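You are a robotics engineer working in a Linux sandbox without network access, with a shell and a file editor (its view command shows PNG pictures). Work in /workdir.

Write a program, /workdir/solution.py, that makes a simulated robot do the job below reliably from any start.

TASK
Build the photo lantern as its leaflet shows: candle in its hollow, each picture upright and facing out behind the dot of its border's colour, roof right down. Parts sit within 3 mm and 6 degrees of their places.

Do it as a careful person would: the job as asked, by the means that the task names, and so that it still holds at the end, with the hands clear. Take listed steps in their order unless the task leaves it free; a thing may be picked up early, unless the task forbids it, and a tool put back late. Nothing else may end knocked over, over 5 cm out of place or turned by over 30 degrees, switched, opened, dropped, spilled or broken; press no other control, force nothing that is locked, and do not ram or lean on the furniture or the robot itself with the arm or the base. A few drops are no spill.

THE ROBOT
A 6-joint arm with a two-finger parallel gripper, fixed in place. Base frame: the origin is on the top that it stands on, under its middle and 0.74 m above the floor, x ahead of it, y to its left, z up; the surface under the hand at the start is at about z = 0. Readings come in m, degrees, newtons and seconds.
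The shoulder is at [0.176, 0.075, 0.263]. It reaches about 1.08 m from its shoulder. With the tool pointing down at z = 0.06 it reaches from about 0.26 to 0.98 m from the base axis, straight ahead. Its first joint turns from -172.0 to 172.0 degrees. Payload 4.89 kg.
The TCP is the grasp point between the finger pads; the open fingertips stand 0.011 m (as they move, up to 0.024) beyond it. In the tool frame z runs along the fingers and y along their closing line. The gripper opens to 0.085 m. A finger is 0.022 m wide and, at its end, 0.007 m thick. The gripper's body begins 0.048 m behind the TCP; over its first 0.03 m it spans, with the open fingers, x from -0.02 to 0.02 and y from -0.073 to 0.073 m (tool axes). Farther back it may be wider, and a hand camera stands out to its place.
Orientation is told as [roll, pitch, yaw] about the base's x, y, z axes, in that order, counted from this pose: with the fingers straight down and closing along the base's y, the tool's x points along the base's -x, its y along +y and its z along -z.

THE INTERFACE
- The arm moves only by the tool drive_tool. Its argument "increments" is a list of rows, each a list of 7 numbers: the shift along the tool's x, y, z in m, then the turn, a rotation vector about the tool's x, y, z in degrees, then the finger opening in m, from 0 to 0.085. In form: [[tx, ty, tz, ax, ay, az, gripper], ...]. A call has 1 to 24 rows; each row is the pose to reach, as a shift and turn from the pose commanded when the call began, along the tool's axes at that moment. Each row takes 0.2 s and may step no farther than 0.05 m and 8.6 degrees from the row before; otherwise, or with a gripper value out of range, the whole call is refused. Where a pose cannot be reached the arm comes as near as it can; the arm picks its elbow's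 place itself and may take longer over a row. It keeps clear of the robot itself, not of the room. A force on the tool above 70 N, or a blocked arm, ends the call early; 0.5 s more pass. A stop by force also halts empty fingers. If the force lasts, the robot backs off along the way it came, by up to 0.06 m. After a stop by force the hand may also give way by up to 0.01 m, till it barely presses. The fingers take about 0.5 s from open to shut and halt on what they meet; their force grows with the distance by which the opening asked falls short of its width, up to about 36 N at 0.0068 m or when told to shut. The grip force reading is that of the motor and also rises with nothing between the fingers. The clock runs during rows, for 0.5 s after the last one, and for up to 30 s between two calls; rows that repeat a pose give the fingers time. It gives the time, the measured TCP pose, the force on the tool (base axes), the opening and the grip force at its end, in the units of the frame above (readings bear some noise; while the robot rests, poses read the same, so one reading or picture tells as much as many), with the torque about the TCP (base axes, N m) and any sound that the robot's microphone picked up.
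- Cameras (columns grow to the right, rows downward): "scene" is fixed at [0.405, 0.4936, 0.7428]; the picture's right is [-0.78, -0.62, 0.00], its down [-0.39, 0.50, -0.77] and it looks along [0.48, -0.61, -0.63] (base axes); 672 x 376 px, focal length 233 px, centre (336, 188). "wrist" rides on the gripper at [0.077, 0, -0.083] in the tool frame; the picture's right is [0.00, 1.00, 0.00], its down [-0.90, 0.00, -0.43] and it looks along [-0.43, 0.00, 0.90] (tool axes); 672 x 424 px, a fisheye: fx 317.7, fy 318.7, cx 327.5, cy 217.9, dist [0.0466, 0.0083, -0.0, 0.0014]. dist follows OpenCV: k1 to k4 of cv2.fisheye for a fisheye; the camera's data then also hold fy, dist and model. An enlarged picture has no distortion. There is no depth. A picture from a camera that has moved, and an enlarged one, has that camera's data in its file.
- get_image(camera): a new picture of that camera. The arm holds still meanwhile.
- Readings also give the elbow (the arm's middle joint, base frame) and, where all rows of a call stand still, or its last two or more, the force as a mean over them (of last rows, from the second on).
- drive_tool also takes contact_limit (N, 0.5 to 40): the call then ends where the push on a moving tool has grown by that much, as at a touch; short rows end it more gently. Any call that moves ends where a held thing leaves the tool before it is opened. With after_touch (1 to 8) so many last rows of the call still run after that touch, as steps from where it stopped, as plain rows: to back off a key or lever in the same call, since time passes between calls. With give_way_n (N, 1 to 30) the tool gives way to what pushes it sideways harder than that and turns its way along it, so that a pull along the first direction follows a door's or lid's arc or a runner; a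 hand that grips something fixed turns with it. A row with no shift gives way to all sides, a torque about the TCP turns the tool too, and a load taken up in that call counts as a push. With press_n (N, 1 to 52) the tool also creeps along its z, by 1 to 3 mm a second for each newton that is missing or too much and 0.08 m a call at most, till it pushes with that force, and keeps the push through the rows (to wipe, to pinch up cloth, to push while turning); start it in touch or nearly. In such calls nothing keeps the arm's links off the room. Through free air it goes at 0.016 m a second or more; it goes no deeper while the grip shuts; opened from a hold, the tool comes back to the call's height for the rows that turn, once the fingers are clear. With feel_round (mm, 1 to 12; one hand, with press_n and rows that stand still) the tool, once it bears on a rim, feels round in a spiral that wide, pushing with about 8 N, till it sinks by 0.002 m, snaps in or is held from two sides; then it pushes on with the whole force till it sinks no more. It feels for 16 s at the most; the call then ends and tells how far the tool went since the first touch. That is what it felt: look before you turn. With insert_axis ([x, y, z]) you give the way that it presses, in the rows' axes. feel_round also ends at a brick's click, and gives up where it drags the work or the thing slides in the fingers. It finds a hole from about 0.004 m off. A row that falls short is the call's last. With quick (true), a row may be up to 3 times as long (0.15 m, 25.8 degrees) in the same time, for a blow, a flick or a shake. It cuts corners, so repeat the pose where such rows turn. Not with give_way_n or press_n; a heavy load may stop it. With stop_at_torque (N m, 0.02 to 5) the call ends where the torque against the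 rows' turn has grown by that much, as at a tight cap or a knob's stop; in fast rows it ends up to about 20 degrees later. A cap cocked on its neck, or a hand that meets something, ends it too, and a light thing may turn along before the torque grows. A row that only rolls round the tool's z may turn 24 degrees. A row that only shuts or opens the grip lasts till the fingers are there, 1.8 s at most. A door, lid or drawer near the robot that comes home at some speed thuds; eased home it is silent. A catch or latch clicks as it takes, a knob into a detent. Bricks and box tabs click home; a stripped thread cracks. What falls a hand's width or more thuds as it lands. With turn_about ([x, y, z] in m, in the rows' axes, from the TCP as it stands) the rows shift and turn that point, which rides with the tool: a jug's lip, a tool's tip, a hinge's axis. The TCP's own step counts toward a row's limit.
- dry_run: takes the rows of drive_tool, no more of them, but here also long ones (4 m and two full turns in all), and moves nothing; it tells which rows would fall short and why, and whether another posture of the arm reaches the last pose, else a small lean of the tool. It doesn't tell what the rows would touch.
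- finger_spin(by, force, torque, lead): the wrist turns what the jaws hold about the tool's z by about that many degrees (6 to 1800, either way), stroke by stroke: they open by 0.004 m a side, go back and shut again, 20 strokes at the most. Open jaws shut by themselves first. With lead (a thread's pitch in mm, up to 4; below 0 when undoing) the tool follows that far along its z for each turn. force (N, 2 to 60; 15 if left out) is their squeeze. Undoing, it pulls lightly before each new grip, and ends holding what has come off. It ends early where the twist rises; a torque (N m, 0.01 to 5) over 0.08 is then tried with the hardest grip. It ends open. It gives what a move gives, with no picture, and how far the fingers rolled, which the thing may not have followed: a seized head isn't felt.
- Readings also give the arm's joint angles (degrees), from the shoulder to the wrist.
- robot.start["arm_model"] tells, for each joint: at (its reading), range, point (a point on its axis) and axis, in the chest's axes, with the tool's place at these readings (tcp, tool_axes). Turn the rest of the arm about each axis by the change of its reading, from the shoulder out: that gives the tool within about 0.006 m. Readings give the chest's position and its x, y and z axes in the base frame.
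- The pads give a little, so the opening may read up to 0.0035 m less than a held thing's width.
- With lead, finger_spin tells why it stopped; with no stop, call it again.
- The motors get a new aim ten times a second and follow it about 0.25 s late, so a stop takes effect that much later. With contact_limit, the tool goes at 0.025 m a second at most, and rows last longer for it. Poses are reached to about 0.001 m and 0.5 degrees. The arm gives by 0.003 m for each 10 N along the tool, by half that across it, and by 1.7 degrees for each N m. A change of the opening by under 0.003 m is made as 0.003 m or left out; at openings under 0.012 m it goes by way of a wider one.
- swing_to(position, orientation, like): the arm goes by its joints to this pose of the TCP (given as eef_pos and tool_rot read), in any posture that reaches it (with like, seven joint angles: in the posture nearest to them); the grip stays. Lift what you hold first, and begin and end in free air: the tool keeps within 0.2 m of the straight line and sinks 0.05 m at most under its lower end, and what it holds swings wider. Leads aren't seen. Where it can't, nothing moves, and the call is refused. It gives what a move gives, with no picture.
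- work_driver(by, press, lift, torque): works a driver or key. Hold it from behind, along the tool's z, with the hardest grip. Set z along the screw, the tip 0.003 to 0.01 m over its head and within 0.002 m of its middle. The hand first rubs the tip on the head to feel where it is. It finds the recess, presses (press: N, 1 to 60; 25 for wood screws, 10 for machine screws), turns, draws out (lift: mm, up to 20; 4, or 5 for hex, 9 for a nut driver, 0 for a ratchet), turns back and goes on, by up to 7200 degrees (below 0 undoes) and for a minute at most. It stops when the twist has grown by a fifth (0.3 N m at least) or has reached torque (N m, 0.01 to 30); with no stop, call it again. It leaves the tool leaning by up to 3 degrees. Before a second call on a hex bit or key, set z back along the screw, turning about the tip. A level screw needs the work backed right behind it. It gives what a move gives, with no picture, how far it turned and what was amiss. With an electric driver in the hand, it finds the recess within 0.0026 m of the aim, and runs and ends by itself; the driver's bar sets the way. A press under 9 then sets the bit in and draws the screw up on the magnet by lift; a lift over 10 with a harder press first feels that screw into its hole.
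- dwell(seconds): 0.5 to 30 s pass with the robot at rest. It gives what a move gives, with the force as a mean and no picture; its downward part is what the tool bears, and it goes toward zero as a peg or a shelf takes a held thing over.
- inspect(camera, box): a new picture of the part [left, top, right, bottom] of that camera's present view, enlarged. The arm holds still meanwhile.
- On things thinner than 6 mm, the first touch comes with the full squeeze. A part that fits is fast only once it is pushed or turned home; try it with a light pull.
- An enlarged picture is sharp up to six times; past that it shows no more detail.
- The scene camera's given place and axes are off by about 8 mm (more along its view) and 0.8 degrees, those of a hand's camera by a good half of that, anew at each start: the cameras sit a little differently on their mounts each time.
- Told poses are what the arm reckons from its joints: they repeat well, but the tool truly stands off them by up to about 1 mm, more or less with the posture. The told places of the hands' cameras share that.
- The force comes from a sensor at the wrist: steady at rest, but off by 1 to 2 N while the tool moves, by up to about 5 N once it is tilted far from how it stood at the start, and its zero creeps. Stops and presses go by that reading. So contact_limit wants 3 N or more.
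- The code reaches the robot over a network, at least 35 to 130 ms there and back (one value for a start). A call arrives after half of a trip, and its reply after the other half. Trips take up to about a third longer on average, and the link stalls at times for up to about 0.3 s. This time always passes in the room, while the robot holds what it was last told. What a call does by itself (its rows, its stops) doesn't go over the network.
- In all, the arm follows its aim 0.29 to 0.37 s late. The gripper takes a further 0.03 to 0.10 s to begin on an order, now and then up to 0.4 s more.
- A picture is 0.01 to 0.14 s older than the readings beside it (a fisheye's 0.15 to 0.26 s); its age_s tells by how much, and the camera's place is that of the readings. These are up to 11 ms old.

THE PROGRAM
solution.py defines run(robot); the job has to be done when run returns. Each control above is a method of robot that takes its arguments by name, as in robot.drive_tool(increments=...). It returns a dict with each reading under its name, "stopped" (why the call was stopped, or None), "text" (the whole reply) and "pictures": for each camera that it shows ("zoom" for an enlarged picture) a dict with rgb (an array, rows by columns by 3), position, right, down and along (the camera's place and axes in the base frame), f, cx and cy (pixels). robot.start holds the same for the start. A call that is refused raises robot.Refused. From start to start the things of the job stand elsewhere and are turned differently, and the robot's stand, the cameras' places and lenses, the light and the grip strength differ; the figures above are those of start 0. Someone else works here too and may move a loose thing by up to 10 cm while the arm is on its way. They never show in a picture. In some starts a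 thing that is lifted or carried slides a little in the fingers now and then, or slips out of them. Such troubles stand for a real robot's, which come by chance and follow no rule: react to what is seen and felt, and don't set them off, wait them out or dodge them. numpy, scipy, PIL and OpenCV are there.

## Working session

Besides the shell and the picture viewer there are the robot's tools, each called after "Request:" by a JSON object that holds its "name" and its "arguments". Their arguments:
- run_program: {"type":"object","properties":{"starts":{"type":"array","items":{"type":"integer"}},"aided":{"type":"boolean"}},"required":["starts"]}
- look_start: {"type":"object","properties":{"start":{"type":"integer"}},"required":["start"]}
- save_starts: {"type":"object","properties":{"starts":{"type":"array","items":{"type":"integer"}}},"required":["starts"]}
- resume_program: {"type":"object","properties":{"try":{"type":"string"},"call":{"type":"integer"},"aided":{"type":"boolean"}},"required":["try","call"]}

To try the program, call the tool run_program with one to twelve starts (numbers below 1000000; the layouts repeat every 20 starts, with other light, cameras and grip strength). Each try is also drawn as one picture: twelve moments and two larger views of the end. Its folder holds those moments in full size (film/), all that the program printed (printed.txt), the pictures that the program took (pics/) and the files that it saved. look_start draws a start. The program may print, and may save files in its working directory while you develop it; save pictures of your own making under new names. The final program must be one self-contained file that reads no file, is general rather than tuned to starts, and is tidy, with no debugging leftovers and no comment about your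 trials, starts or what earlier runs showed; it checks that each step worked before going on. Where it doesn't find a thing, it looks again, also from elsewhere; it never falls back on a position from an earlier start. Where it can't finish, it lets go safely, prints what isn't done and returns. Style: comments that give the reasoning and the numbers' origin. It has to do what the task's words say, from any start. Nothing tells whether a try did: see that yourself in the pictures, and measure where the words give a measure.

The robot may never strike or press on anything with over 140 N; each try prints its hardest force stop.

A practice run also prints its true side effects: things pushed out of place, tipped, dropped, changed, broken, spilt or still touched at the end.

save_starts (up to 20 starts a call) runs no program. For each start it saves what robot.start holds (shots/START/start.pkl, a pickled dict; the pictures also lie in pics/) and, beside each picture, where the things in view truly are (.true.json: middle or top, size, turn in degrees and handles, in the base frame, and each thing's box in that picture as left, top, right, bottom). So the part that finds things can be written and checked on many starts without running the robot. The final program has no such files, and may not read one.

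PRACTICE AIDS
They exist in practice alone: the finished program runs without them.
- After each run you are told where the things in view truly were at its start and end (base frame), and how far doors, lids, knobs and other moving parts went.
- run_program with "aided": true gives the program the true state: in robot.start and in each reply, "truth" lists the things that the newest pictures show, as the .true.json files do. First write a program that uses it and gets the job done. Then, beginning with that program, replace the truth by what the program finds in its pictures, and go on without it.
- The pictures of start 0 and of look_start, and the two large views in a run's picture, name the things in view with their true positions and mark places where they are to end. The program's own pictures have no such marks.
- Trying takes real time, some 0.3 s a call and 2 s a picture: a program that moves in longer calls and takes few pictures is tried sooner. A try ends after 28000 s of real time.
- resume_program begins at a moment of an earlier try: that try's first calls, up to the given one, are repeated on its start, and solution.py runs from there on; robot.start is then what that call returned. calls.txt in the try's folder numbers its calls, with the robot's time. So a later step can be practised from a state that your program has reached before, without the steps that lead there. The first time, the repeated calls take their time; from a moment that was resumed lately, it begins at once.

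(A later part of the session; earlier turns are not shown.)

```bash
cd /workdir; cat src/60_parts.py
```

```text
# ---------------------------------------------------------------------------------------------
# The parts: how each is found, held and put in.
# ---------------------------------------------------------------------------------------------

QUARTERS = (0, 90, 180, 270)

# tool and pads are in the part's axes; pads is where they touch it, with y along their closing
# line. release is how far above its seat the part has to be let go, since the hand is in the way.
Grasp = namedtuple("Grasp", "tool pads width opening release cost")


class Part:
    holder = None               # the shape of what it stands in at first
    rest = shift(z=MAT_Z)       # how it stands, but for its place and heading
    posts = ()                  # the posts that guide it in
    pitches = (0, 12, -12, 24, -24)     # how the hand may lean between the pads
    # How far it may have moved in the fingers, at most and as a rule (mm and degrees, pads' axes).
    # Flat pads fix all but a slide across or along them and a turn between them.
    held_limits, held_spread = [6, 0, 16, 0, 6, 0], [1.5, 0.5, 2, 0.4, 1.5, 0.5]
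    reversible = None           # its length, if both ends have the same outline
    top = None                  # how high it is, if it may be pushed there
    check_from = 0              # where it is checked from, in multiples of its way from the base's middle

    def __init__(self, name, seat):
        self.name = name
        self.seat = seat        # its place, in the base's axes
        self.pose = None        # where it is while loose, as long as that is known
        self.last = None        # where it was when it got lost
        self.home = None        # where it stood at first
        self.built = None       # where it was last seen in the lantern, in the base's axes

    def grasps(self, pose):
        """(pose, grasp) pairs by which it can be put in its place."""
        pads = [turn(z=spin) @ shift(z=self.grip_height) for spin in self.grip_turns]
        return [(pose, Grasp(T @ DOWN @ turn(y=pitch), T, self.width, self.opening, 0, 0))
                for T, pitch in itertools.product(pads, self.pitches)]

    def either_end(self, pose):
        """The pose, and the same end for end if the outline doesn't tell them apart."""
        return [pose, pose @ shift(z=self.reversible) @ turn(x=180)] if self.reversible else [pose]

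    def tipped(self, tilt, floor=MAT_Z):
        """Its pose when it is tipped over so far and touches a floor, with its middle over the origin."""
        T = turn(x=tilt) @ shift(z=-self.middle)
        return shift(z=floor - carry(T, self.shape.points)[:, 2].min()) @ T

    def landings(self, step=8):
        """(rest, headings) for the ways in which it may have come to rest."""
        return ([(shift(z=z), self.headings) for z in self.levels]
                + [(self.tipped(*fall), range(0, 360, step)) for fall in self.falls])


class SquatPart(Part):
    """A part that drops back on its foot from a tilt of 60 degrees. When it has tipped farther, it is
    taken by its round waist, turned to less than that and let go."""

    def carries(self, pose):
        for spin, pitch, roll in itertools.product((90, 270), self.waist_pitches, (0, 180)):
            pads = turn(z=spin) @ shift(z=self.waist)
            tool = pads @ DOWN @ turn(y=-pitch) @ shift(z=0.009 - fingertip(self.waist_width)) @ turn(z=roll)
            yield pose, Grasp(tool, pads, self.waist_width, self.opening, 0, 0)


class Candle(SquatPart):
    shape, marks, fallen_marks, headings = CANDLE, CANDLE_MARKS, FALLEN_CANDLE_MARKS, [0]
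    middle, size = 0.012, 0.035     # for aiming close-ups: a height on it, and their half width
    width, opening = 0.038, 0.056
    grip_height = 0.030         # leaves the fingertips 8 mm up, clear of the 6 mm deep hollow's rim
    grip_turns = seat_turns = range(0, 360, 30)
    entry = HOLLOW_DEPTH        # how far above its seat it first meets the lantern
    loose_spread = [2, 2, 0.7, 0.1, 0.1, 0]
    levels = MAT_Z, BASE_TOP, BASE_TOP - HOLLOW_DEPTH       # what it may land on, on its foot
    falls = list(itertools.product((90, 136), levels))      # (tilt, floor): on its rim, or on rim and flame
    reversible = 0.0155
    waist, waist_width, waist_pitches = 0.008, 0.038, range(45, 136, 15)

    def telltale(self, pose):
        """The paint and points that tell it from a like outline, such as the empty hollow's."""
        return ("plain", ring(13, 0)) if 110 < lean(pose) < 160 else ("yellow", FLAME)     # unless it is underneath


class Roof(SquatPart):
    shape, marks, fallen_marks, headings = ROOF, ROOF_MARKS, ROOF_MARKS, range(0, 90, 5)
    middle, size = 0.03, 0.075
    width, opening = 0.032, 0.054
    grip_height, top = 0.062, 0.067
    grip_turns = seat_turns = QUARTERS
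    entry = TENON
    loose_spread = [2, 2, 0.7, 0.1, 0.1, 1]
    held_limits, held_spread = [4, 0, 16, 0, 8, 10], [1.5, 0.5, 2, 1.5, 2, 3]    # its round knob can spin
    levels = MAT_Z, 0.03, BASE_TOP + POST_BODY + TENON
    falls = [(tilt, MAT_Z) for tilt in (25, 60, 90, 127)]       # propped up, on an edge, on edge and knob
    waist, waist_width, waist_pitches = 0.048, 0.030, (75, 90)      # the knob's neck, or just its lip

    def __init__(self, posts):
        super().__init__("roof", shift(z=POST_BODY))
        self.posts = posts

    def telltale(self, pose):
        return "teal", frame(47, 15)


class TallPart(Part):
    """A part that topples when it falls. It is then pinched by its sides with the hand leaning
    about halfway over, and stood up by leaning the hand as far the other way."""

    falls = [(90, BASE_TOP), (90, BASE_TOP + POST_BODY)] + [(tilt, MAT_Z) for tilt in (90, 76, 56, 32)]
    held_limits = [6, 0, MAX_SLIDE, 0, 6, 0]

    def pinches(self, heights, pitches, rolls=(0,)):
        """pitch is the tool's angle to the part; depth, how far past its middle the pads reach.
        Without a roll, the camera is on the side of the part's foot."""
        width, opening = self.pinch_width, self.pinch_width + 0.01
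        for spin, height, pitch, depth, roll in itertools.product(self.pinch_turns, heights, pitches, self.depths, rolls):
            pads = turn(z=spin) @ shift(z=height)
            corner = shift(x=PAD_HALF * np.sign(90 - pitch), z=-fingertip(width))      # the pads' lowest
            tool = pads @ shift(x=depth) @ DOWN @ turn(y=-pitch) @ corner @ turn(z=roll)
            cost = (max(self.depths) - depth + 0.2 * abs(height - heights[0])) / MM
            yield Grasp(tool, pads, width, opening, self.release(height), cost)

    def grasps(self, pose):
        found = super().grasps(pose)
        if lean(pose) > 20:
            found += itertools.product(self.either_end(pose), self.pinches(self.pinch_heights, (30, 38, 45, 52)))
        return found

    def carries(self, pose):
        """(pose, grasp) pairs that only serve to lay it down somewhere else."""
        heights = (0.05, 0.037, 0.062, 0.025, 0.074, 0.012, 0.086)
        return itertools.product([pose], self.pinches(heights, range(45, 136, 15), (0, 180)))


class Post(TallPart):
    shape, marks, headings, holder, rest = POST, POST_MARKS, [0], RACK, shift(z=RACK_TOP)
    middle, size = 0.06, 0.045
    width, opening = 0.014, 0.036
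    grip_height, top = POST_BODY, POST_BODY + TENON
    grip_turns = seat_turns = QUARTERS
    entry = TENON
    loose_spread = [2, 2, 0.7, 0.5, 0.5, 3]
    levels, fallen_marks, reversible = (RACK_TOP, BASE_TOP), FALLEN_POST_MARKS, POST_BODY
    pinch_width, pinch_turns, pinch_heights = 0.014, QUARTERS, (0.08, 0.068, 0.09)
    depths = 0.011, 0.0055, 0.003       # it is 7 mm from its middle to what it lies on

    def telltale(self, pose):
        return "lit brown", [(5.5 * i, 5.5 * j, z) for i, j in CORNERS for z in (20, 50, 80)]

    def release(self, height):
        return 0


class Pane(TallPart):
    shape, headings, holder = PANE, range(0, 180, 5), STAND
    middle, size = 0.06, 0.055
    width, opening = 0.003, 0.028
    grip_height = top = PANE_HEIGHT
    grip_turns, seat_turns = (0, 180), (0,)
    pitches = (0, 12, -12, -24)     # at +24 the camera would no longer see its lower corner
    entry = POST_BODY + TENON
    check_from = 3              # from in front, since edge on its height wouldn't show
    loose_spread = [2, 1, 0.5, 1.5, 0.1, 1]     # it leans by about 2 degrees in its stand
    levels = MAT_Z, BASE_TOP
    pinch_width, pinch_turns, pinch_heights = 0.072, (90, 270), (0.078, 0.088, 0.066)
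    depths = 0.01, 0.005, 0.002     # at the least, the tips come down on what it lies on

    def __init__(self, colour, posts):
        side = turn(z=90 * SIDE_COLOURS.index(colour) - 90) @ shift(y=PITCH)
        super().__init__(f"{colour} pane", side)
        self.colour, self.marks, self.fallen_marks = colour, pane_marks(colour), fallen_pane_marks(colour)
        self.posts = [post for post in posts if norm((post.seat - side)[:3, 3]) < 1.5 * PITCH]

    def telltale(self, pose):
        return self.colour, [(x, 0, 95) for x in range(-24, 25, 8)]

    def release(self, height):
        """Pads on its sides reach up to 18 mm below where they hold it, and must stay above the posts."""
        return self.entry + 0.004 - (height - 0.018)


def leaflet():
    """The parts in the order of the leaflet's steps 2 to 8."""
    posts = [Post(f"post {n + 1}", shift(i * PITCH, j * PITCH)) for n, (i, j) in enumerate(CORNERS)]
    panes = [Pane(colour, posts) for colour in ("blue", "orange", "green", "red")]
    return [Candle("candle", shift(z=-HOLLOW_DEPTH)), *posts, *panes, Roof(posts)]
```

```bash
cd /workdir; cat src/70_look.py
```

```text
# ---------------------------------------------------------------------------------------------
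# Keeping track of what is where.
# ---------------------------------------------------------------------------------------------

SURVEY_Z = 0.38         # from here one wide picture takes in the whole mat
SEEN = 0.5              # share of a shape's edges that must match; bare mat gives under 0.3
BASE_SPREAD = [2, 2, 0.7, 0.05, 0.05, 1]


def facing(point):
    """The yaw that puts the last joint near the middle of its range at this place."""
    return np.degrees(np.arctan2(point[1], point[0])) - 15


def camera_over(point, z, x=0.0, y=0.0):
    """The hand's pose that has the camera over a point, or so far aside along the tool's axes."""
    return hand_down(*point[:2], z, facing(point)) @ shift(x - 0.077, y)


class Lookout:
    def __init__(self, robot):
        self.arm = Arm(robot)
        self.cameras = Cameras(robot, self.arm)
        self.parts = leaflet()
        self.base = None        # the base's pose
        self.mat = None         # the mat's pose
        self.mat_tone = None    # its colour in the wrist camera
        self.held = None        # the part in the fingers
        self.grasp = None       # how it was taken
        self.grip = None        # its pose in the tool's axes

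    def other_parts(self, but=None):
        poses = [(part, part.pose if part.built is None else self.base @ part.built) for part in self.parts]
        return [(part.shape, pose) for part, pose in poses if pose is not None and part not in (but, self.held)]

    def things(self, but=None):
        """(shape, pose) of all that is known to stand on the mat, the base first."""
        holders = [(part.holder, part.home) for part in self.parts if part.holder and part.home is not None]
        return [(BASE, self.base), (PLATE, shift())] + holders + self.other_parts(but)

    def room(self, tool, opening, but=None):
        """The least gaps between the arm's end in this pose and the things, and the surroundings."""
        hand, wrist = hand_shape(opening, camera=True), wrist_points(tool)
        points = carry(tool, hand.points)

        def gap(shape, pose):
            return min(shape.distance(pose, points), shape.distance(pose, wrist) - WRIST_RADIUS,
                       hand.distance(tool, carry(pose, shape.points)))

        return (min(gap(shape, pose) for shape, pose in self.things(but) if shape is not PLATE),
                min(gap(shape, self.mat @ pose) for shape, pose in SURROUNDINGS))

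    def beyond_mat(self, point):
        """How far a point is outside the mat's outline; below 0 if it is inside."""
        return max(abs(carry(np.linalg.inv(self.mat), point)[:2]) - MAT_HALF)

    def seat(self, part):
        """The part's place in the room; a pane or the roof is aimed at its posts' tops as they are."""
        if not part.posts:
            return self.base @ part.seat
        meant = np.array([carry(between(part.seat, post.seat), [0, 0, POST_BODY])[:2] for post in part.posts])
        seen = np.array([carry(between(part.seat, post.built), [0, 0, POST_BODY + 0.005])[:2] for post in part.posts])
        off = seen.mean(0) - meant.mean(0)
        twist = np.angle(np.vdot(meant @ [1, 1j], (seen - off) @ [1, 1j]), deg=True)
        return self.base @ part.seat @ shift(*off) @ turn(z=twist)

    def past_held(self, view):
        if self.held:
            view.blockers.append((self.held.shape, view.tool @ self.grip))
        return view

    def wide(self):
        return self.past_held(self.cameras.wide())

    def close_up(self, point, half):
        return self.past_held(self.cameras.close_up(point, half))

    def paint(self, view, colour):
        return likeness(tones(view.rgb) - self.mat_tone, colour)

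    def has_paint(self, part, view, pose):
        """Whether three of its telltale points show its paint; the others may be hidden."""
        colour, points = part.telltale(pose)
        paint = sample(cv2.blur(self.paint(view, colour), (5, 5)), view.project(carry(pose, np.array(points) * MM)))
        return np.sort(paint)[-3:].mean() > 0.25

    def visit(self, tool):
        """Goes to a viewpoint, or as near as the walls allow, if it is in reach; returns whether it did."""
        if self.mat is not None:
            tool, spot = tool.copy(), between(self.mat, tool)[:2, 3]
            tool[:2, 3] = carry(self.mat, [*np.clip(spot, *VIEWING_AREA), 0])[:2]
            if min(self.room(tool, self.arm.opening)) < 0.01:
                return False
        if self.arm.spin_to(tool) is None:
            return False
        self.arm.travel(tool)
        return True

    # ----- The base -----

    def over_base(self):
        """What may hide the base: the known things, and any lost part, as if it were in its place."""
        lost = [part for part in self.parts if part.built is None and part.pose is None and part.last is not None]
        return self.things()[1:] + [(part.shape, self.base @ part.seat) for part in lost]

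    def find_base(self):
        """Follows the likeliest sighting of the four dots, till a close-up confirms one."""
        known = self.base
        if known is None:       # the dots score about 0.95, the leaflet's drawings about 0.6
            middle, radius, least_score, least_share = np.zeros(2), 0.9, 0.75, 0.7
            limits, spread = [6, 6, 12, 0, 0, 5], [3, 3, 10, 1, 1, 2]       # the camera's place isn't known yet
        else:                   # parts may hide dots and edges, but it can only have moved by 10 cm
            middle, radius, least_score, least_share = known[:2, 3], 0.12, 0.3, SEEN
            limits, spread = [8, 8, 0, 0, 0, 5], BASE_SPREAD

        def sightings(view):
            survey = Survey(against_white(view), middle, radius, 0.004)
            found = survey.search(BASE_MARKS, shift(z=BASE_TOP), range(0, 360, 6), 3)
            return [(score, pose) for score, pose in found if INNER_RADIUS < norm(pose[:2, 3]) < 0.85]

        def confirms(guess):
            view = self.close_up(guess[:3, 3], 0.09)
            self.base = guess       # what is built goes with it
            pose, share = match(view, BASE, [guess], limits, spread, self.over_base())
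            self.base = at_height(upright(pose), guess[2, 3]) if share > least_share else known
            return share > least_share

        for aside in () if known is None else ((0.12, 0), (0, 0.12), (0, -0.12)):       # to see under the roof
            if self.visit(camera_over(known[:3, 3], TRAVEL_Z, *aside)) and confirms(known):
                return
        leads, tried = [], []
        for _ in range(10):
            leads += sightings(self.cameras.scene()) + sightings(self.wide())
            leads = [lead for lead in leads if all(norm((lead[1] - T)[:2, 3]) > 0.03 for T in tried)]
            score, guess = max(leads, key=lambda lead: lead[0], default=(0, None))
            if score < least_score:
                here = self.arm.pose
                any(self.visit(hand_down(*here[:2, 3], SURVEY_Z, yaw_of(here) + spin)) for spin in (80, 120))
                continue
            if self.visit(camera_over(guess[:3, 3], SURVEY_Z)):
                guess = max(sightings(self.wide()), key=lambda lead: lead[0], default=(0, guess))[1]
                if confirms(guess):
                    return
            tried.append(guess)
        raise Trouble("the base is nowhere to be seen")

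    def calibrate(self):
        """The wrist camera sits up to 12 mm off its told place and the holes allow about 1 mm,
        so its true place is worked out from views of the base, turned and leaning all ways."""
        sightings, middle = [], self.base[:3, 3]
        for spin, roll, pitch in ((-135, 0, 0), (-90, 15, 15), (-45, -15, 0), (0, 0, -20),
                                  (45, 15, 0), (90, -15, -15), (135, 0, 15)):
            goal = hand_down(*middle[:2], 0.185, facing(middle) + spin) @ turn(roll, pitch)
            spin = self.arm.spin_to(goal)
            if spin is None:
                continue
            if sightings:
                self.arm.swing(goal, spin)
            else:
                self.arm.travel(goal)
            view = self.close_up(middle, 0.085)
            seen, share = match(view, BASE, [self.base], [24, 24, 12, 0, 0, 0], [8, 8, 8, 2, 2, 3])
            seen, share = fit(view, BASE, seen, [8, 8, 8, 2, 2, 3])
            if share < 0.7:
                raise Trouble("the base isn't where it was")
            sightings.append((view, seen))
        self.base, misfit = self.cameras.learn_mount(sightings, self.base)
        if len(sightings) < 4 or misfit > 0.6:      # mm; agreeing views leave 0.1 to 0.3
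            raise Trouble("the views of the base disagree")

    def locate_base(self, view, rough):
        """Refines the base's pose. Returns False if it should show in this view, but doesn't."""
        limits, others = [8, 8, 0, 0, 0, 4] if rough else [2, 2, 0, 0, 0, 0], self.over_base()
        if len(view.outline(BASE, self.base, others)[0]) > 25:      # a pinched part may hide it
            pose, share = match(view, BASE, [self.base], limits, BASE_SPREAD, others)
            if share < SEEN:
                return False
            self.base = upright(pose)
        return True

    def locate_posts(self, view, posts):
        """A post has play in its hole, so its top may stand a millimetre or more aside.
        Returns those that weren't made out."""
        unseen = []
        for post in posts:
            pose, share = fit(view, POST, self.base @ post.built, [0.2, 0.2, 0.2, 1, 1, 2], self.things(but=post))
            if share > SEEN:
                post.built = between(self.base, pose)
            else:
                unseen.append(post)
        return unseen

    # ----- Loose parts -----

    def survey(self):
        """Wide views of the mat from four sides, with their tones."""
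        middle, views = self.base[:3, 3], []
        spins = (135, 45, -45, -135) if self.arm.reading["joint angles"][-1] < 0 else (-135, -45, 45, 135)
        for spin in spins:
            if self.visit(hand_down(*middle[:2], SURVEY_Z, facing(middle) + spin) @ shift(x=0.1)):
                views.append(self.wide())
                if self.mat is not None:        # the leaflet's drawings have the parts' colours
                    views[-1].blockers.append((LEAFLET, self.mat @ LEAFLET_POSE))
        return against_mat(views, middle)

    def find_parts(self):
        """Finds the mat, and the parts as they stand at the start."""
        middle = self.base[:3, 3]
        survey = Survey(self.survey(), middle, 0.55, 0.003)
        self.mat = survey.mat_pose()
        self.mat_tone = np.median([mat_tone(view, middle) for view, _ in survey.views], 0)
        taken = []
        for part in self.parts:
            found = [pose for score, pose in survey.search(part.marks, part.rest, part.headings, 9)
                     if score > 0.33 and self.beyond_mat(pose[:3, 3]) < 0.03
                     and BASE.distance(self.base, pose[None, :3, 3]) > 0.01
                     and all(norm((pose - T)[:2, 3]) > 0.025 for T in taken)]
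            if found:
                pose = found[0]
                if isinstance(part, Post):      # a first guess; the close-up tries other headings too
                    pose = pose @ turn(z=heading(self.mat))
                part.home = part.pose = self.face_front(pose, survey.views) if isinstance(part, Pane) else pose
                taken.append(pose)

    @staticmethod
    def face_front(pose, views):
        """A pane's pose, turned round if need be so that its y axis comes out of the picture."""
        points = carry(pose, [(x * MM, 0, z * MM) for x in range(-20, 21, 5) for z in range(30, 81, 5)])
        votes = 0
        for view, tone in views:        # a back is at least 0.7 plain, a picture under 0.2
            side = (view.eye - points[0]) @ pose[:3, 1] / norm(view.eye - points[0])
            plain = likeness(sample(np.float32(tone), view.project(points)), "plain")
            votes += (abs(side) > 0.15) * side * (view.shows(points) * (0.45 - plain)).sum()
        return pose @ turn(z=0 if votes > 0 else 180)

    def lose(self, part, why):
        if part.pose is not None:
            part.last, part.pose = part.pose, None
        raise Trouble(f"the {part.name} {why}")

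    def locate_standing(self, part):
        """Fits a part that the survey has found, in a close-up."""
        view = self.close_up(carry(part.pose, [0, 0, part.middle]), part.size + 0.015)
        others = self.things(but=part)[1:]
        spins = (0, 15, -15, 30, -30, 45) if isinstance(part, Post) else (0,)
        pose, _ = match(view, part.shape, [part.pose @ turn(z=spin) for spin in spins],
                        [14, 14, 0, 0, 0, 6 * (len(part.headings) > 1)], part.loose_spread, others)
        pose, share = fit(view, part.shape, pose, part.loose_spread, others)
        if share < SEEN:
            self.lose(part, "isn't where it was")
        part.pose = self.face_front(pose, [(view, tones(view.rgb) - self.mat_tone)]) if isinstance(part, Pane) else pose
        if part.holder and norm((pose - part.home)[:2, 3]) < 0.02:
            part.home = at_height(upright(pose), part.rest[2, 3])

    def locate_near(self, part, axes):
        """The last look before the grasp, from so near that the camera's errors hardly count."""
        size = part.size if lean(part.pose) < 20 else 0.075
        view = self.close_up(carry(part.pose, [0, 0, part.middle]), size)
        pose, share = match(view, part.shape, [part.pose], [2, 2, 0, 0, 0, 0], [1, 1, 0.3, 0.3, 0.3, 0.5],
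                            self.things(but=part)[1:], axes)
        if share < 0.4:
            self.lose(part, "isn't where it was")
        if isinstance(part, Pane) and lean(pose) < 20:      # edge on, it only shows how far it is aside
            pose = part.pose @ shift(y=carry(between(part.pose, pose), [0, 0, part.middle])[1])
        part.pose = pose

    def in_the_open(self, point):
        """Whether a point is on or near the mat, and neither inside the base nor under the robot's plate."""
        return (self.beyond_mat(point) < 0.15 and BASE.distance(self.base, point[None]) > 0
                and PLATE.distance(shift(), [[*point[:2], 0.08]]) > 0)

    def leads(self, part, views):
        """Poses where the part's colours show, the likeliest first and 5 cm apart."""
        views = [without(view, tone, self.other_parts(but=part)) for view, tone in views]
        survey = Survey(views, self.base[:3, 3], 0.55, 0.004)
        last = (self.base if part.last is None else part.last)[:2, 3]
        found = [(score - 0.3 * norm(pose[:2, 3] - last), pose) for rest, headings in part.landings()
                 for score, pose in survey.search(part.fallen_marks, rest, headings, 3, z_step=0.008)]
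        if isinstance(part, Candle):        # on the base it is white on white, and scores next to nothing
            found.append((0.2, self.base))
        middles = []
        for score, pose in sorted(found, key=lambda lead: -lead[0]):
            middle = carry(pose, [0, 0, part.middle])
            if self.in_the_open(middle) and all(norm((middle - other)[:2]) > 0.05 for other in middles):
                middles.append(middle)
                yield pose

    def seek(self, part):
        """Finds a part that has fallen or been moved, however it has come to rest."""
        if not any(self.examine(part, guess) for guess in itertools.islice(self.leads(part, self.survey()), 3)):
            raise Trouble(f"the {part.name} is nowhere to be seen")

    def examine(self, part, guess):
        """Looks at a guess from all round, and settles the part's pose if it is there."""
        middle, views = carry(guess, [0, 0, part.middle]), []
        for x, y in (0, -0.15), (0.14, 0), (0, 0.15), (-0.02, 0):
            if self.visit(camera_over(middle, TRAVEL_Z, x, y)):
                views.append(self.close_up(middle, 0.11))
        pose, share = self.fit_all(part, guess, views)
        ends = [T for T in part.either_end(pose) if sum(self.has_paint(part, view, T) for view in views) >= 2]
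        if share < SEEN or not ends or not self.in_the_open(carry(pose, [0, 0, part.middle])):
            return False
        pose = min(ends, key=lean)
        if lean(pose) > 20 and not isinstance(part, Pane):      # its x axis is to be level
            level = np.cross(pose[:3, 2], [0, 0, 1]) @ pose[:3, :2]
            roll = np.degrees(np.arctan2(level[1], level[0]))       # the pads will roll a post to that
            pose = pose @ turn(z=roll - wrap(roll, 90) if isinstance(part, Roof) else roll)
        part.pose = self.right_way_up(part, pose, views) if isinstance(part, Pane) else pose
        return True

    def fit_all(self, part, guess, views):
        """A pose from several close-ups, first by colour and then by edges; and the edges' share."""
        if len(views) < 2:
            return guess, 0.0
        others, spread = self.things(but=part), [2, 2, 2, 2, 2, 2]
        if isinstance(part, Candle):        # only its edges tell how it lies, anywhere as wide as the base
            x, y, _ = carry(guess, [0, 0, part.middle])
            on_base = BASE.distance(self.base, [[x, y, 0.02]]) < 0
            rests = [shift(x, y) @ turn(z=angle) @ rest for rest, angles in part.landings(20) for angle in angles
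                     if (carry(rest, [0, 0, part.middle])[2] > BASE_TOP) == on_base]
            pose = candidates(views, CANDLE, rests, [51, 51, 0, 0, 0, 0], others, shift(), coarse=3)[0][1]
            rolls, limits = [0], [3, 3, 4, 15, 15, 0]
        else:
            tinted = [without(view, tones(view.rgb) - self.mat_tone, self.other_parts(but=part)) for view in views]
            pose = home_in(tinted, part.fallen_marks, guess, part.middle)
            rolls, limits = [0], [3, 3, 3, 2, 2, 2]
        if isinstance(part, Post):      # colour doesn't tell how it is rolled, and its ends only roughly
            rolls, limits = range(0, 90, 10), [5, 5, 15, 4, 4, 0]
        for scale in 1, 0.6, 0.3:
            axes = pose @ shift(z=part.middle)
            starts, reach = candidates(views, part.shape, [pose @ turn(z=roll) for roll in rolls],
                                       scale * np.array(limits), others, axes)
            tries = [[(view, *fit(view, part.shape, start, spread, others, axes, reach)) for view in views]
                     for start in starts]
            fits = sorted(max(tries, key=lambda fits: sum(share for _, _, share in fits)), key=lambda f: -f[2])[:3]
            pose = triangulate(fits, part.shape)
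        return pose, fits[1][2]

    def right_way_up(self, part, pose, views):
        """Settles which end of a pane is its top, and which face its picture."""
        pose = self.face_front(pose, [(view, tones(view.rgb) - self.mat_tone) for view in views])
        middle, up = carry(pose, [0, 0, PANE_HEIGHT / 2]), np.sign(pose[2, 1]) * pose[:3, 1]
        # The camera's view is widest along the closing line, so that is turned toward the pane.
        tools = [hand_down(*(middle + side * 0.2 * up)[:2], 0.24, np.degrees(np.arctan2(up[1], up[0])) + spin)
                 @ shift(x=-0.077) for side in (1, -1) for spin in (90, -90)]
        any(self.visit(tool) for tool in tools)
        view, others = self.close_up(middle, 0.068), self.things(but=part)
        seen, _ = match(view, PANE, [pose], [2, 0, 2, 0, 0, 0], [1, 1, 1, 1, 1, 1], others)
        right = squareness(view, seen, self.paint(view, part.colour), others) > 0
        return pose if right else pose @ shift(z=PANE_HEIGHT) @ turn(y=180)

    # ----- The part in the fingers, and in the lantern -----

    def check_hold(self):
        # The pads give, so the opening reads a little under the part's width.
        if self.held and not max(0.001, self.grasp.width - 0.004) < self.arm.width < self.grasp.width + 0.002:
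            part, self.held = self.held, None
            part.pose = self.arm.pose @ self.grip
            self.lose(part, "isn't in the fingers")

    def look_at_held(self):
        self.check_hold()
        part = self.held
        pinched = self.grasp.width > part.width or self.grip[2, 2] > -0.88
        middle = carry(self.arm.pose @ self.grip, [0, 0, part.middle])
        view = self.cameras.close_up(middle, 0.08 if pinched else part.size + 0.015)
        guess, pads = view.tool @ self.grip, view.tool @ between(self.grasp.tool, self.grasp.pads)
        if isinstance(part, Pane) and not pinched:
            pose, share = slid_pane(view, guess, self.paint(view, part.colour))
            pose, _ = fit(view, PANE, pose, [0.3, 0.3, 1, 0.2, 0.5, 0.3], (), pads, 0.6 * MM)
        else:
            pose, share = match(view, part.shape, [guess], part.held_limits, part.held_spread, self.things(), pads)
        if share < 0.4:
            raise Trouble(f"the {part.name} can't be made out in the fingers")
        self.grip = between(view.tool, pose)

    def measure(self, part):
        """A view that shows the part at or over its place, if any, and how far it is off (mm, degrees)."""
        middle = self.base[:2, 3]
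        front = middle + part.check_from * (self.seat(part)[:2, 3] - middle)
        yaw = yaw_of(self.arm.pose)
        for spot, spin in (front, 0), (middle, 90), (middle, -90):
            self.arm.travel(hand_down(*spot, TRAVEL_Z, yaw + spin))
            view = self.close_up(carry(self.base, [0, 0, part.seat[2, 3] / 2 + part.middle]), 0.095)
            self.locate_base(view, rough=False)
            spread, others = [0.5, 0.5, 0.5, 0.5, 0.5, 1], self.things(but=part)
            pose, share = fit(view, part.shape, self.seat(part), spread, others)
            raised = [shift(z=z) @ self.seat(part) for z in np.arange(0.003, part.entry + 0.002, 0.002)]
            high, high_share = match(view, part.shape, raised, np.zeros(6), spread, others)
            if high_share > share + 0.12:       # long upright edges match at any height
                pose, share = high, high_share
            if share > SEEN and self.has_paint(part, view, pose):
                return view, to_steps(between(self.base @ part.seat, pose))
        return None, None
```

```bash
cd /workdir; cat src/80_build.py
```

```text
# ---------------------------------------------------------------------------------------------
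# Building.
# ---------------------------------------------------------------------------------------------

SLIDING_FORCE = 16      # N at which a part slides in the fingers
TOUCH = 5               # N at which lowering ends: well under that, and above the sensor's 2 N of error
MAX_LEAN = 53           # degrees; beyond it the gripper's body would come down on the mat


def with_margin(tool, margin):
    """Poses round this one that must be in reach too, to leave room for corrections."""
    inward = -0.01 * margin * tool[:2, 3] / norm(tool[:2, 3])
    return [tool @ turn(z=5 * margin), tool @ turn(z=-5 * margin), shift(*inward, -0.006 * margin) @ tool]


def approach_axes(tool, point):
    """Axes at a point, with y along the closing line and z the way up that stays between the pads."""
    T = shift(*point)
    across = np.cross(tool[:3, 1], [0, 0, 1])
    T[:3, 0], T[:3, 1] = across / norm(across), tool[:3, 1]
    T[:3, 2] = np.cross(T[:3, 0], T[:3, 1])
    return T


class Builder(Lookout):
    def __init__(self, robot):
        super().__init__(robot)
        self.failed = []        # poses of the hand from which nothing was taken
        self.reseated = False   # whether the held part has been pushed back between the pads

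    # ----- Choosing how to hold the hand -----

    def awkwardness(self, tool, opening, part):
        """A cost for a pose of the hand: for leaning, for a last joint far from its middle, for passing
        near other things, for holding the camera out beyond the mat, and for crowding the robot itself.
        Infinite if it would touch."""
        tilt = 180 - lean(tool)
        if tilt > MAX_LEAN:
            return np.inf
        things, surroundings = self.room(tool, opening, but=part)
        if things < 0.5 * MM or surroundings < -1 * MM:     # fingertips may graze the mat
            return np.inf
        outside = self.beyond_mat(carry(tool, [0.1, 0, -0.09]))
        plate = PLATE.distance(shift(), carry(tool, hand_shape(opening, camera=True).points))
        wrist = norm(wrist_points(tool)[0, :2])
        return (tilt / 2 + tilt ** 2 / 200 + 0.03 * abs(wrap(yaw_of(tool) - facing(tool[:2, 3])))
                + 3 * max(0, 15 - things / MM) + 0.5 * max(0, outside / MM + 10)
                + 4 * max(0, 5 - plate / MM) + 0.5 * max(0, (INNER_RADIUS - wrist) / MM))

    def seats(self, part, grasp):
        """The poses in which the part may be let go in the lantern, by how it is turned there."""
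        return {spin: shift(z=grasp.release) @ self.seat(part) @ turn(z=spin) for spin in part.seat_turns}

    def ways_to(self, goals, part, grasp):
        """(cost, key, tool's pose) for those of the part's goals where the hand has room, handiest first."""
        tools = {key: goal @ grasp.tool for key, goal in goals.items()}
        ways = [(self.awkwardness(tool, grasp.opening, part), key, tool) for key, tool in tools.items()]
        return sorted((way for way in ways if way[0] < np.inf), key=lambda way: way[0])

    def can_reach(self, tool, margin=1.0):
        return self.arm.spin_to(tool, with_margin(tool, margin)) is not None

    def choose(self, part, choices, goals=None):
        """The handiest (pose, grasp) pair that has room and reach both where the part is and at one of
        the goals, or else at its seat; with that goal's key. None if there is no such pair."""
        options = []
        for pose, grasp in choices:
            tool = pose @ grasp.tool
            cost = self.awkwardness(tool, grasp.opening, part) + grasp.cost
            cost += sum(30 for failed in self.failed if norm(to_steps(between(failed, tool))) < 25)
            if cost < np.inf:
                ways = self.ways_to(goals or self.seats(part, grasp), part, grasp)
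                options += [(cost + ways[0][0], pose, grasp, ways)] if ways else []
        options.sort(key=lambda option: option[0])
        for margin, (_, pose, grasp, ways) in itertools.product((1, 0.5, 0.2, 0), options[:24]):
            self.arm.opening = grasp.opening
            for _, key, tool in ways if self.can_reach(pose @ grasp.tool, margin) else ():
                if self.can_reach(tool, margin):
                    return pose, grasp, key
        return None

    def free_spots(self, part):
        """The three points of the mat that are farthest from everything else, but 6 cm apart."""
        points = carry(self.mat, [(x, y, MAT_Z) for x in np.arange(-0.3, 0.31, 0.02) for y in np.arange(-0.1, 0.11, 0.02)])
        taken = np.vstack([carry(pose, shape.points) for shape, pose in self.things(but=part)])[::3, :2]
        free = norm(points[:, None, :2] - taken, 2).min(1) * (abs(norm(points[:, :2], 1) - 0.55) < 0.2)
        for _ in range(3):
            spot = points[free.argmax()]
            free[norm(points - spot, 1) < 0.06] = 0
            yield spot[:2]

    # ----- Taking -----

    def take(self, part, grasp):
        arm = self.arm
        arm.opening = grasp.opening
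        self.failed.append(part.pose @ grasp.tool)      # till it has worked
        axes = approach_axes(part.pose @ grasp.tool, (part.pose @ grasp.pads)[:3, 3])
        up = axes[:3, 2]
        arm.travel(shift(*0.05 * up) @ part.pose @ grasp.tool)
        self.locate_near(part, axes)
        tool = part.pose @ grasp.tool
        arm.go(shift(*0.04 * up) @ tool)
        arm.settle(shift(*0.04 * up) @ tool)
        touched = arm.line(tool, step=0.005, contact_limit=6)
        if norm((arm.pose - tool)[:3, 3]) > 0.003:
            self.lose(part, "can't be got at")
        if not touched:
            arm.settle(tool)
        arm.fingers(0)
        error = to_steps(between(arm.pose, tool))       # the pads square it
        self.held, self.grasp, self.reseated = part, grasp, False
        self.grip = from_steps(error * [1, 0, 1, 0, 1, 0]) @ np.linalg.inv(grasp.tool)
        self.check_hold()
        arm.go(shift(*0.025 * up) @ arm.pose, step=0.006)       # straight out of its holder
        self.check_hold()
        self.failed.pop()
        if (clear := self.clear_of_plate(arm.pose)) is not None:
            arm.go(clear, step=0.006)

    def clear_of_plate(self, tool):
        """A pose farther out from which the held part can rise past the robot's plate, if one is needed."""
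        def gap(tool):
            return PLATE.distance(shift(), carry(tool @ self.grip, self.held.shape.points) * [1, 1, 0] + [0, 0, 0.08])

        outward = tool[:2, 3] / norm(tool[:2, 3])
        tools = [shift(*outward * way) @ tool for way in np.arange(0, 0.1, 0.002)]
        return None if gap(tool) > 0.012 else next((T for T in tools if gap(T) > 0.012), tools[-1])

    def set_down(self, pose):
        part, arm = self.held, self.arm
        tool = pose @ np.linalg.inv(self.grip)
        above = shift(z=0.025) @ tool
        clear = self.clear_of_plate(above)
        arm.travel(above if clear is None else clear)
        arm.go(above)
        arm.line(shift(z=-0.004) @ tool, step=0.003, contact_limit=TOUCH)
        self.let_go()
        part.last, part.pose = pose, None

    def reseat(self, part):
        """For a held part that gives trouble, as when it has slid far or hangs askew: it is stood on open
        mat and so pushed back up between the pads. If that was tried before, it is let go there."""
        self.grip = np.linalg.inv(self.grasp.tool)
        spots = itertools.product(self.free_spots(part), range(0, 360, 30))
        poses = dict(enumerate(shift(*spot) @ turn(z=angle) @ part.tipped(0) for spot, angle in spots))
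        for _, key, tool in self.ways_to(poses, part, self.grasp):
            if self.can_reach(tool):
                self.arm.travel(shift(z=(MAX_SLIDE + 10) * MM) @ tool)
                self.arm.line(tool, step=0.002, contact_limit=2 * SLIDING_FORCE)
                if self.reseated:
                    self.let_go()
                    part.pose = poses[key]
                    self.lose(part, "is put down, to be taken anew")
                self.arm.rise()
                self.reseated = True
                return self.check_hold()

    def lay_out(self, part):
        """Moves a fallen part to open mat, so that it can be taken for the lantern. Returns whether it could."""
        side = np.sign(part.pose[2, 1])     # the same side stays up
        tilts = [90] if isinstance(part, TallPart) else [45, 90][:1 + (lean(part.pose) > 110)]
        for tilt, spot in itertools.product(tilts, self.free_spots(part)):
            poses = [shift(*spot) @ turn(z=angle) @ part.tipped(side * tilt) for angle in range(0, 360, 30)]
            if isinstance(part, TallPart):
                there = self.choose(part, [(T, grasp) for pose in poses for T, grasp in part.grasps(pose) if T is pose])
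                poses = [there[0]] if there else []
            goals = dict(enumerate(shift(z=0.012) @ pose for pose in poses))
            if goals and (choice := self.choose(part, part.carries(part.pose), goals)):
                self.take(part, choice[1])
                self.set_down(poses[choice[2]])
                return True
        return False

    def drag(self, part):
        """Slides a hemmed-in part toward open mat, under a light push of the shut fingers."""
        arm, points, things = self.arm, carry(part.pose, part.shape.points), self.things(but=part)
        middle = points.mean(0)

        def hindrance(way):
            gaps = [min(shape.distance(pose, points + k * way) for shape, pose in things) for k in (0.2, 0.4, 0.7, 1)]
            outside = self.beyond_mat(middle + way) + 0.05
            return sum(max(0, 0.02 - gap) + 3 * max(0, -gap) for gap in gaps) + 2 * max(0, outside)

        way = min(ring(0.06, 0, 24), key=hindrance)
        options = []
        for height, yaw, pitch in itertools.product((0.8, 0.5, 1.2), range(0, 360, 30), (0, 20, -20)):
            spot = carry(part.pose, [0, 0, height * part.middle]) + [0, 0, part.width / 2 + 0.005]
            tool = hand_down(*spot, yaw) @ turn(y=pitch) @ shift(z=-fingertip(0))
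            options.append((sum(self.awkwardness(T, 0, part) for T in (tool, shift(*way) @ tool)), tool))
        arm.opening = 0
        for cost, tool in sorted(options, key=lambda option: option[0])[:12]:
            if cost < np.inf and arm.spin_to(tool, [shift(*way) @ tool]) is not None:
                arm.travel(shift(z=0.025) @ tool)
                arm.line(shift(z=-0.015) @ tool, step=0.003, contact_limit=4)
                arm.drive([shift(*way * k / 20) @ arm.pose for k in range(1, 21)], press_n=5)
                arm.go(shift(z=0.05) @ arm.pose, step=0.015)
                part.last, part.pose = shift(*way) @ part.pose, None
                return True
        return False

    def pick(self, part):
        if part.pose is not None and lean(part.pose) < 5 and (choice := self.choose(part, part.grasps(part.pose))):
            # Seen from straight above, a tall part's place and height can't be told apart.
            sides = [at_height(choice[0] @ choice[1].tool @ shift(y=side), TRAVEL_Z) for side in (0.11, -0.11)]
            self.arm.travel(min(sides, key=lambda tool: abs(norm(tool[:2, 3]) - 0.55)))
            self.locate_standing(part)
        for _ in range(3):
            if part.pose is None:
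                self.seek(part)
            if choice := self.choose(part, part.grasps(part.pose)):
                part.pose, grasp, _ = choice
                return self.take(part, grasp)
            if lean(part.pose) < 20 or not (self.lay_out(part) or self.drag(part)):
                break
        self.lose(part, "can't be got at")

    # ----- Putting in -----

    def tool_at(self, spin, height, aside=0.0):
        """The tool's pose that has the held part so far above its place, or a share of the way from
        there toward the base's middle."""
        seat = self.seat(self.held)
        return shift(*aside * (self.base - seat)[:2, 3], height) @ seat @ turn(z=spin) @ np.linalg.inv(self.grip)

    def height(self):
        """How far the held part is above its place."""
        return (self.arm.pose @ self.grip)[2, 3] - self.seat(self.held)[2, 3]

    def take_aim(self, point, rough):
        """Looks at the held part and then at the base, round this point. Returns the second view."""
        self.look_at_held()
        view = self.close_up(point, 0.09 if rough else 0.085)
        if not self.locate_base(view, rough):
            raise Trouble("the base isn't where it was")
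        return view

    def place(self, part):
        arm = self.arm
        ways = self.ways_to(self.seats(part, self.grasp), part, self.grasp)
        spin = next((spin for margin in (1, 0.2, 0) for _, spin, tool in ways if self.can_reach(tool, margin)), None)
        if spin is None:
            raise Trouble(f"the {part.name}'s place is out of reach")
        over = at_height(self.tool_at(spin, 0, 0.3), TRAVEL_Z)
        arm.travel(straightened(over))
        self.take_aim(self.base[:3, 3], rough=True)
        if lean(over) <= 150:
            arm.go(over)
        for attempt in range(4):
            arm.go(self.tool_at(spin, part.entry + 0.014, 0.3))
            view = self.take_aim(carry(self.base, [0, 0, part.seat[2, 3] / 2 + part.entry / 2]), rough=False)
            self.locate_posts(view, part.posts)
            arm.go(self.tool_at(spin, part.entry + 0.012), step=0.01)
            arm.go(self.tool_at(spin, part.entry + 0.004), step=0.005)
            arm.settle(self.tool_at(spin, part.entry + 0.004), self.grip[:3, 3])
            self.lower(part)
            if self.went_in(part, feel=attempt > 0):
                return
            arm.go(shift(z=part.entry + 0.014 - self.height()) @ arm.pose, step=0.01)
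        raise Trouble(f"the {part.name} doesn't go in")

    def lower(self, part):
        """Straight down till it touches: slowly at the mouth and at the bottom, since the arm
        stops 0.3 s late and then presses with 3 N for each millimetre."""
        arm, release = self.arm, self.grasp.release
        stages = [(part.entry - 0.018, 0.002), (release or 0.008, 0.005)] if part.entry > 0.03 else []
        for height, step in stages + [(-0.008, 0.002)] * (not release):
            if arm.line(shift(z=height - self.height()) @ arm.pose, step, contact_limit=TOUCH):
                break
        self.check_hold()

    def went_in(self, part, feel):
        if isinstance(part, Pane):      # 20 mm down the grooves it is in; drawn back, it would pull a post out
            return self.height() < 0.08
        if self.height() > 0.002:       # it may have slid in the fingers
            self.look_at_held()
        if self.height() > 0.002 and feel:
            down = [float(x) for x in -self.arm.pose[2, :3]]
            self.arm.drive([self.arm.pose] * 3, press_n=8, feel_round=3, insert_axis=down)
            self.check_hold()
        return self.height() < 0.002

    def let_go(self):
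        self.arm.fingers(self.grasp.opening)
        self.held = None
        self.arm.go(shift(z=0.05) @ self.arm.pose, step=0.015)

    def press_home(self, part, height):
        """Pushes a part that has stuck on its way down, with the tips of the shut fingers."""
        arm = self.arm
        tools = [self.seat(part) @ turn(z=spin) @ shift(z=part.top + fingertip(0)) @ DOWN for spin in (0, 180)]
        tool = min(tools, key=lambda tool: abs(wrap(yaw_of(tool) - facing(tool[:2, 3]))))
        arm.opening = 0
        arm.travel(shift(z=height + 0.015) @ tool)
        arm.line(shift(z=-0.002) @ tool, step=0.002, contact_limit=12)
        arm.rise()

    def strays(self, view, posts):
        """Those of the posts that neither this view nor further ones show where they stood."""
        return [post for post in self.locate_posts(view, posts) if self.measure(post)[0] is None]

    def check(self, part):
        """Whether the part is in its place, if need be after a push; if so, it counts as built."""
        view, miss = self.measure(part)
        if view and isinstance(part, Pane):     # one that has missed a groove forces that post aside
            view.blockers.append((PANE, self.seat(part) @ shift(z=miss[2] * MM)))
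            if self.strays(view, part.posts):
                return False
        if view and miss[2] > 2 and part.top:
            self.press_home(part, miss[2] * MM)
            view, miss = self.measure(part)
        if not view or norm(miss[:3]) > 3 or norm(miss[3:]) > 6:        # the task's tolerances
            return False
        part.built = part.seat
        posts = [post for post in self.parts if isinstance(post, Post) and post.built is not None]
        for post in self.strays(view, [post for post in posts if post not in part.posts]):
            post.pose, post.built = self.base @ post.seat, None     # something that fell may have knocked it out
            self.lose(post, "is no longer in its place")
        return True

    def install(self, part):
        if self.held:
            self.reseat(part)
        elif part.pose is None and self.check(part):        # it may have fallen into its place
            return
        else:
            self.pick(part)
        self.place(part)
        part.pose, part.last = None, self.seat(part)
        self.let_go()
        if not self.check(part):
            raise Trouble(f"the {part.name} isn't in its place")

    def missing(self):
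        return [part for part in self.parts if part.built is None]

    def install_next(self):
        if self.missing():
            self.install(self.missing()[0])

    def regroup(self):
        """After trouble: up and out of the way, and a fresh look at the base."""
        try:
            self.check_hold()
        except Trouble as trouble:
            print(trouble)
        if not self.held and self.arm.opening < 0.02:
            self.arm.fingers(self.grasp.opening if self.grasp else 0.03)
        self.arm.rise()
        self.find_base()

    def prepare(self):
        self.base = self.mat = None
        self.arm.rise()
        self.find_base()
        self.calibrate()
        self.find_parts()

    def park(self):
        """Leaves the hand empty and clear; a part that is still held goes back where it was taken."""
        if self.held:
            self.set_down(self.held.pose)
        self.arm.rise()


def run(robot):
    def persist(step, mend, tries):
        """Runs a step till it works, mending things before each new try. Returns whether it did."""
        for attempt in range(tries):
            try:
                if attempt:
                    mend()
                step()
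                return True
            except (Trouble, robot.Refused, ValueError) as trouble:     # the last from a fit gone astray
                print(trouble)
        return False

    builder = Builder(robot)
    if persist(builder.prepare, lambda: None, 3):
        for _ in range(2 * len(builder.parts)):     # a post that is knocked out has to go in again
            if not persist(builder.install_next, builder.regroup, 8):
                break
    persist(builder.park, builder.regroup, 2)
    missing = ", ".join(part.name for part in builder.missing())
    print(f"Not done: {missing}" if missing else "The lantern is built.")
```

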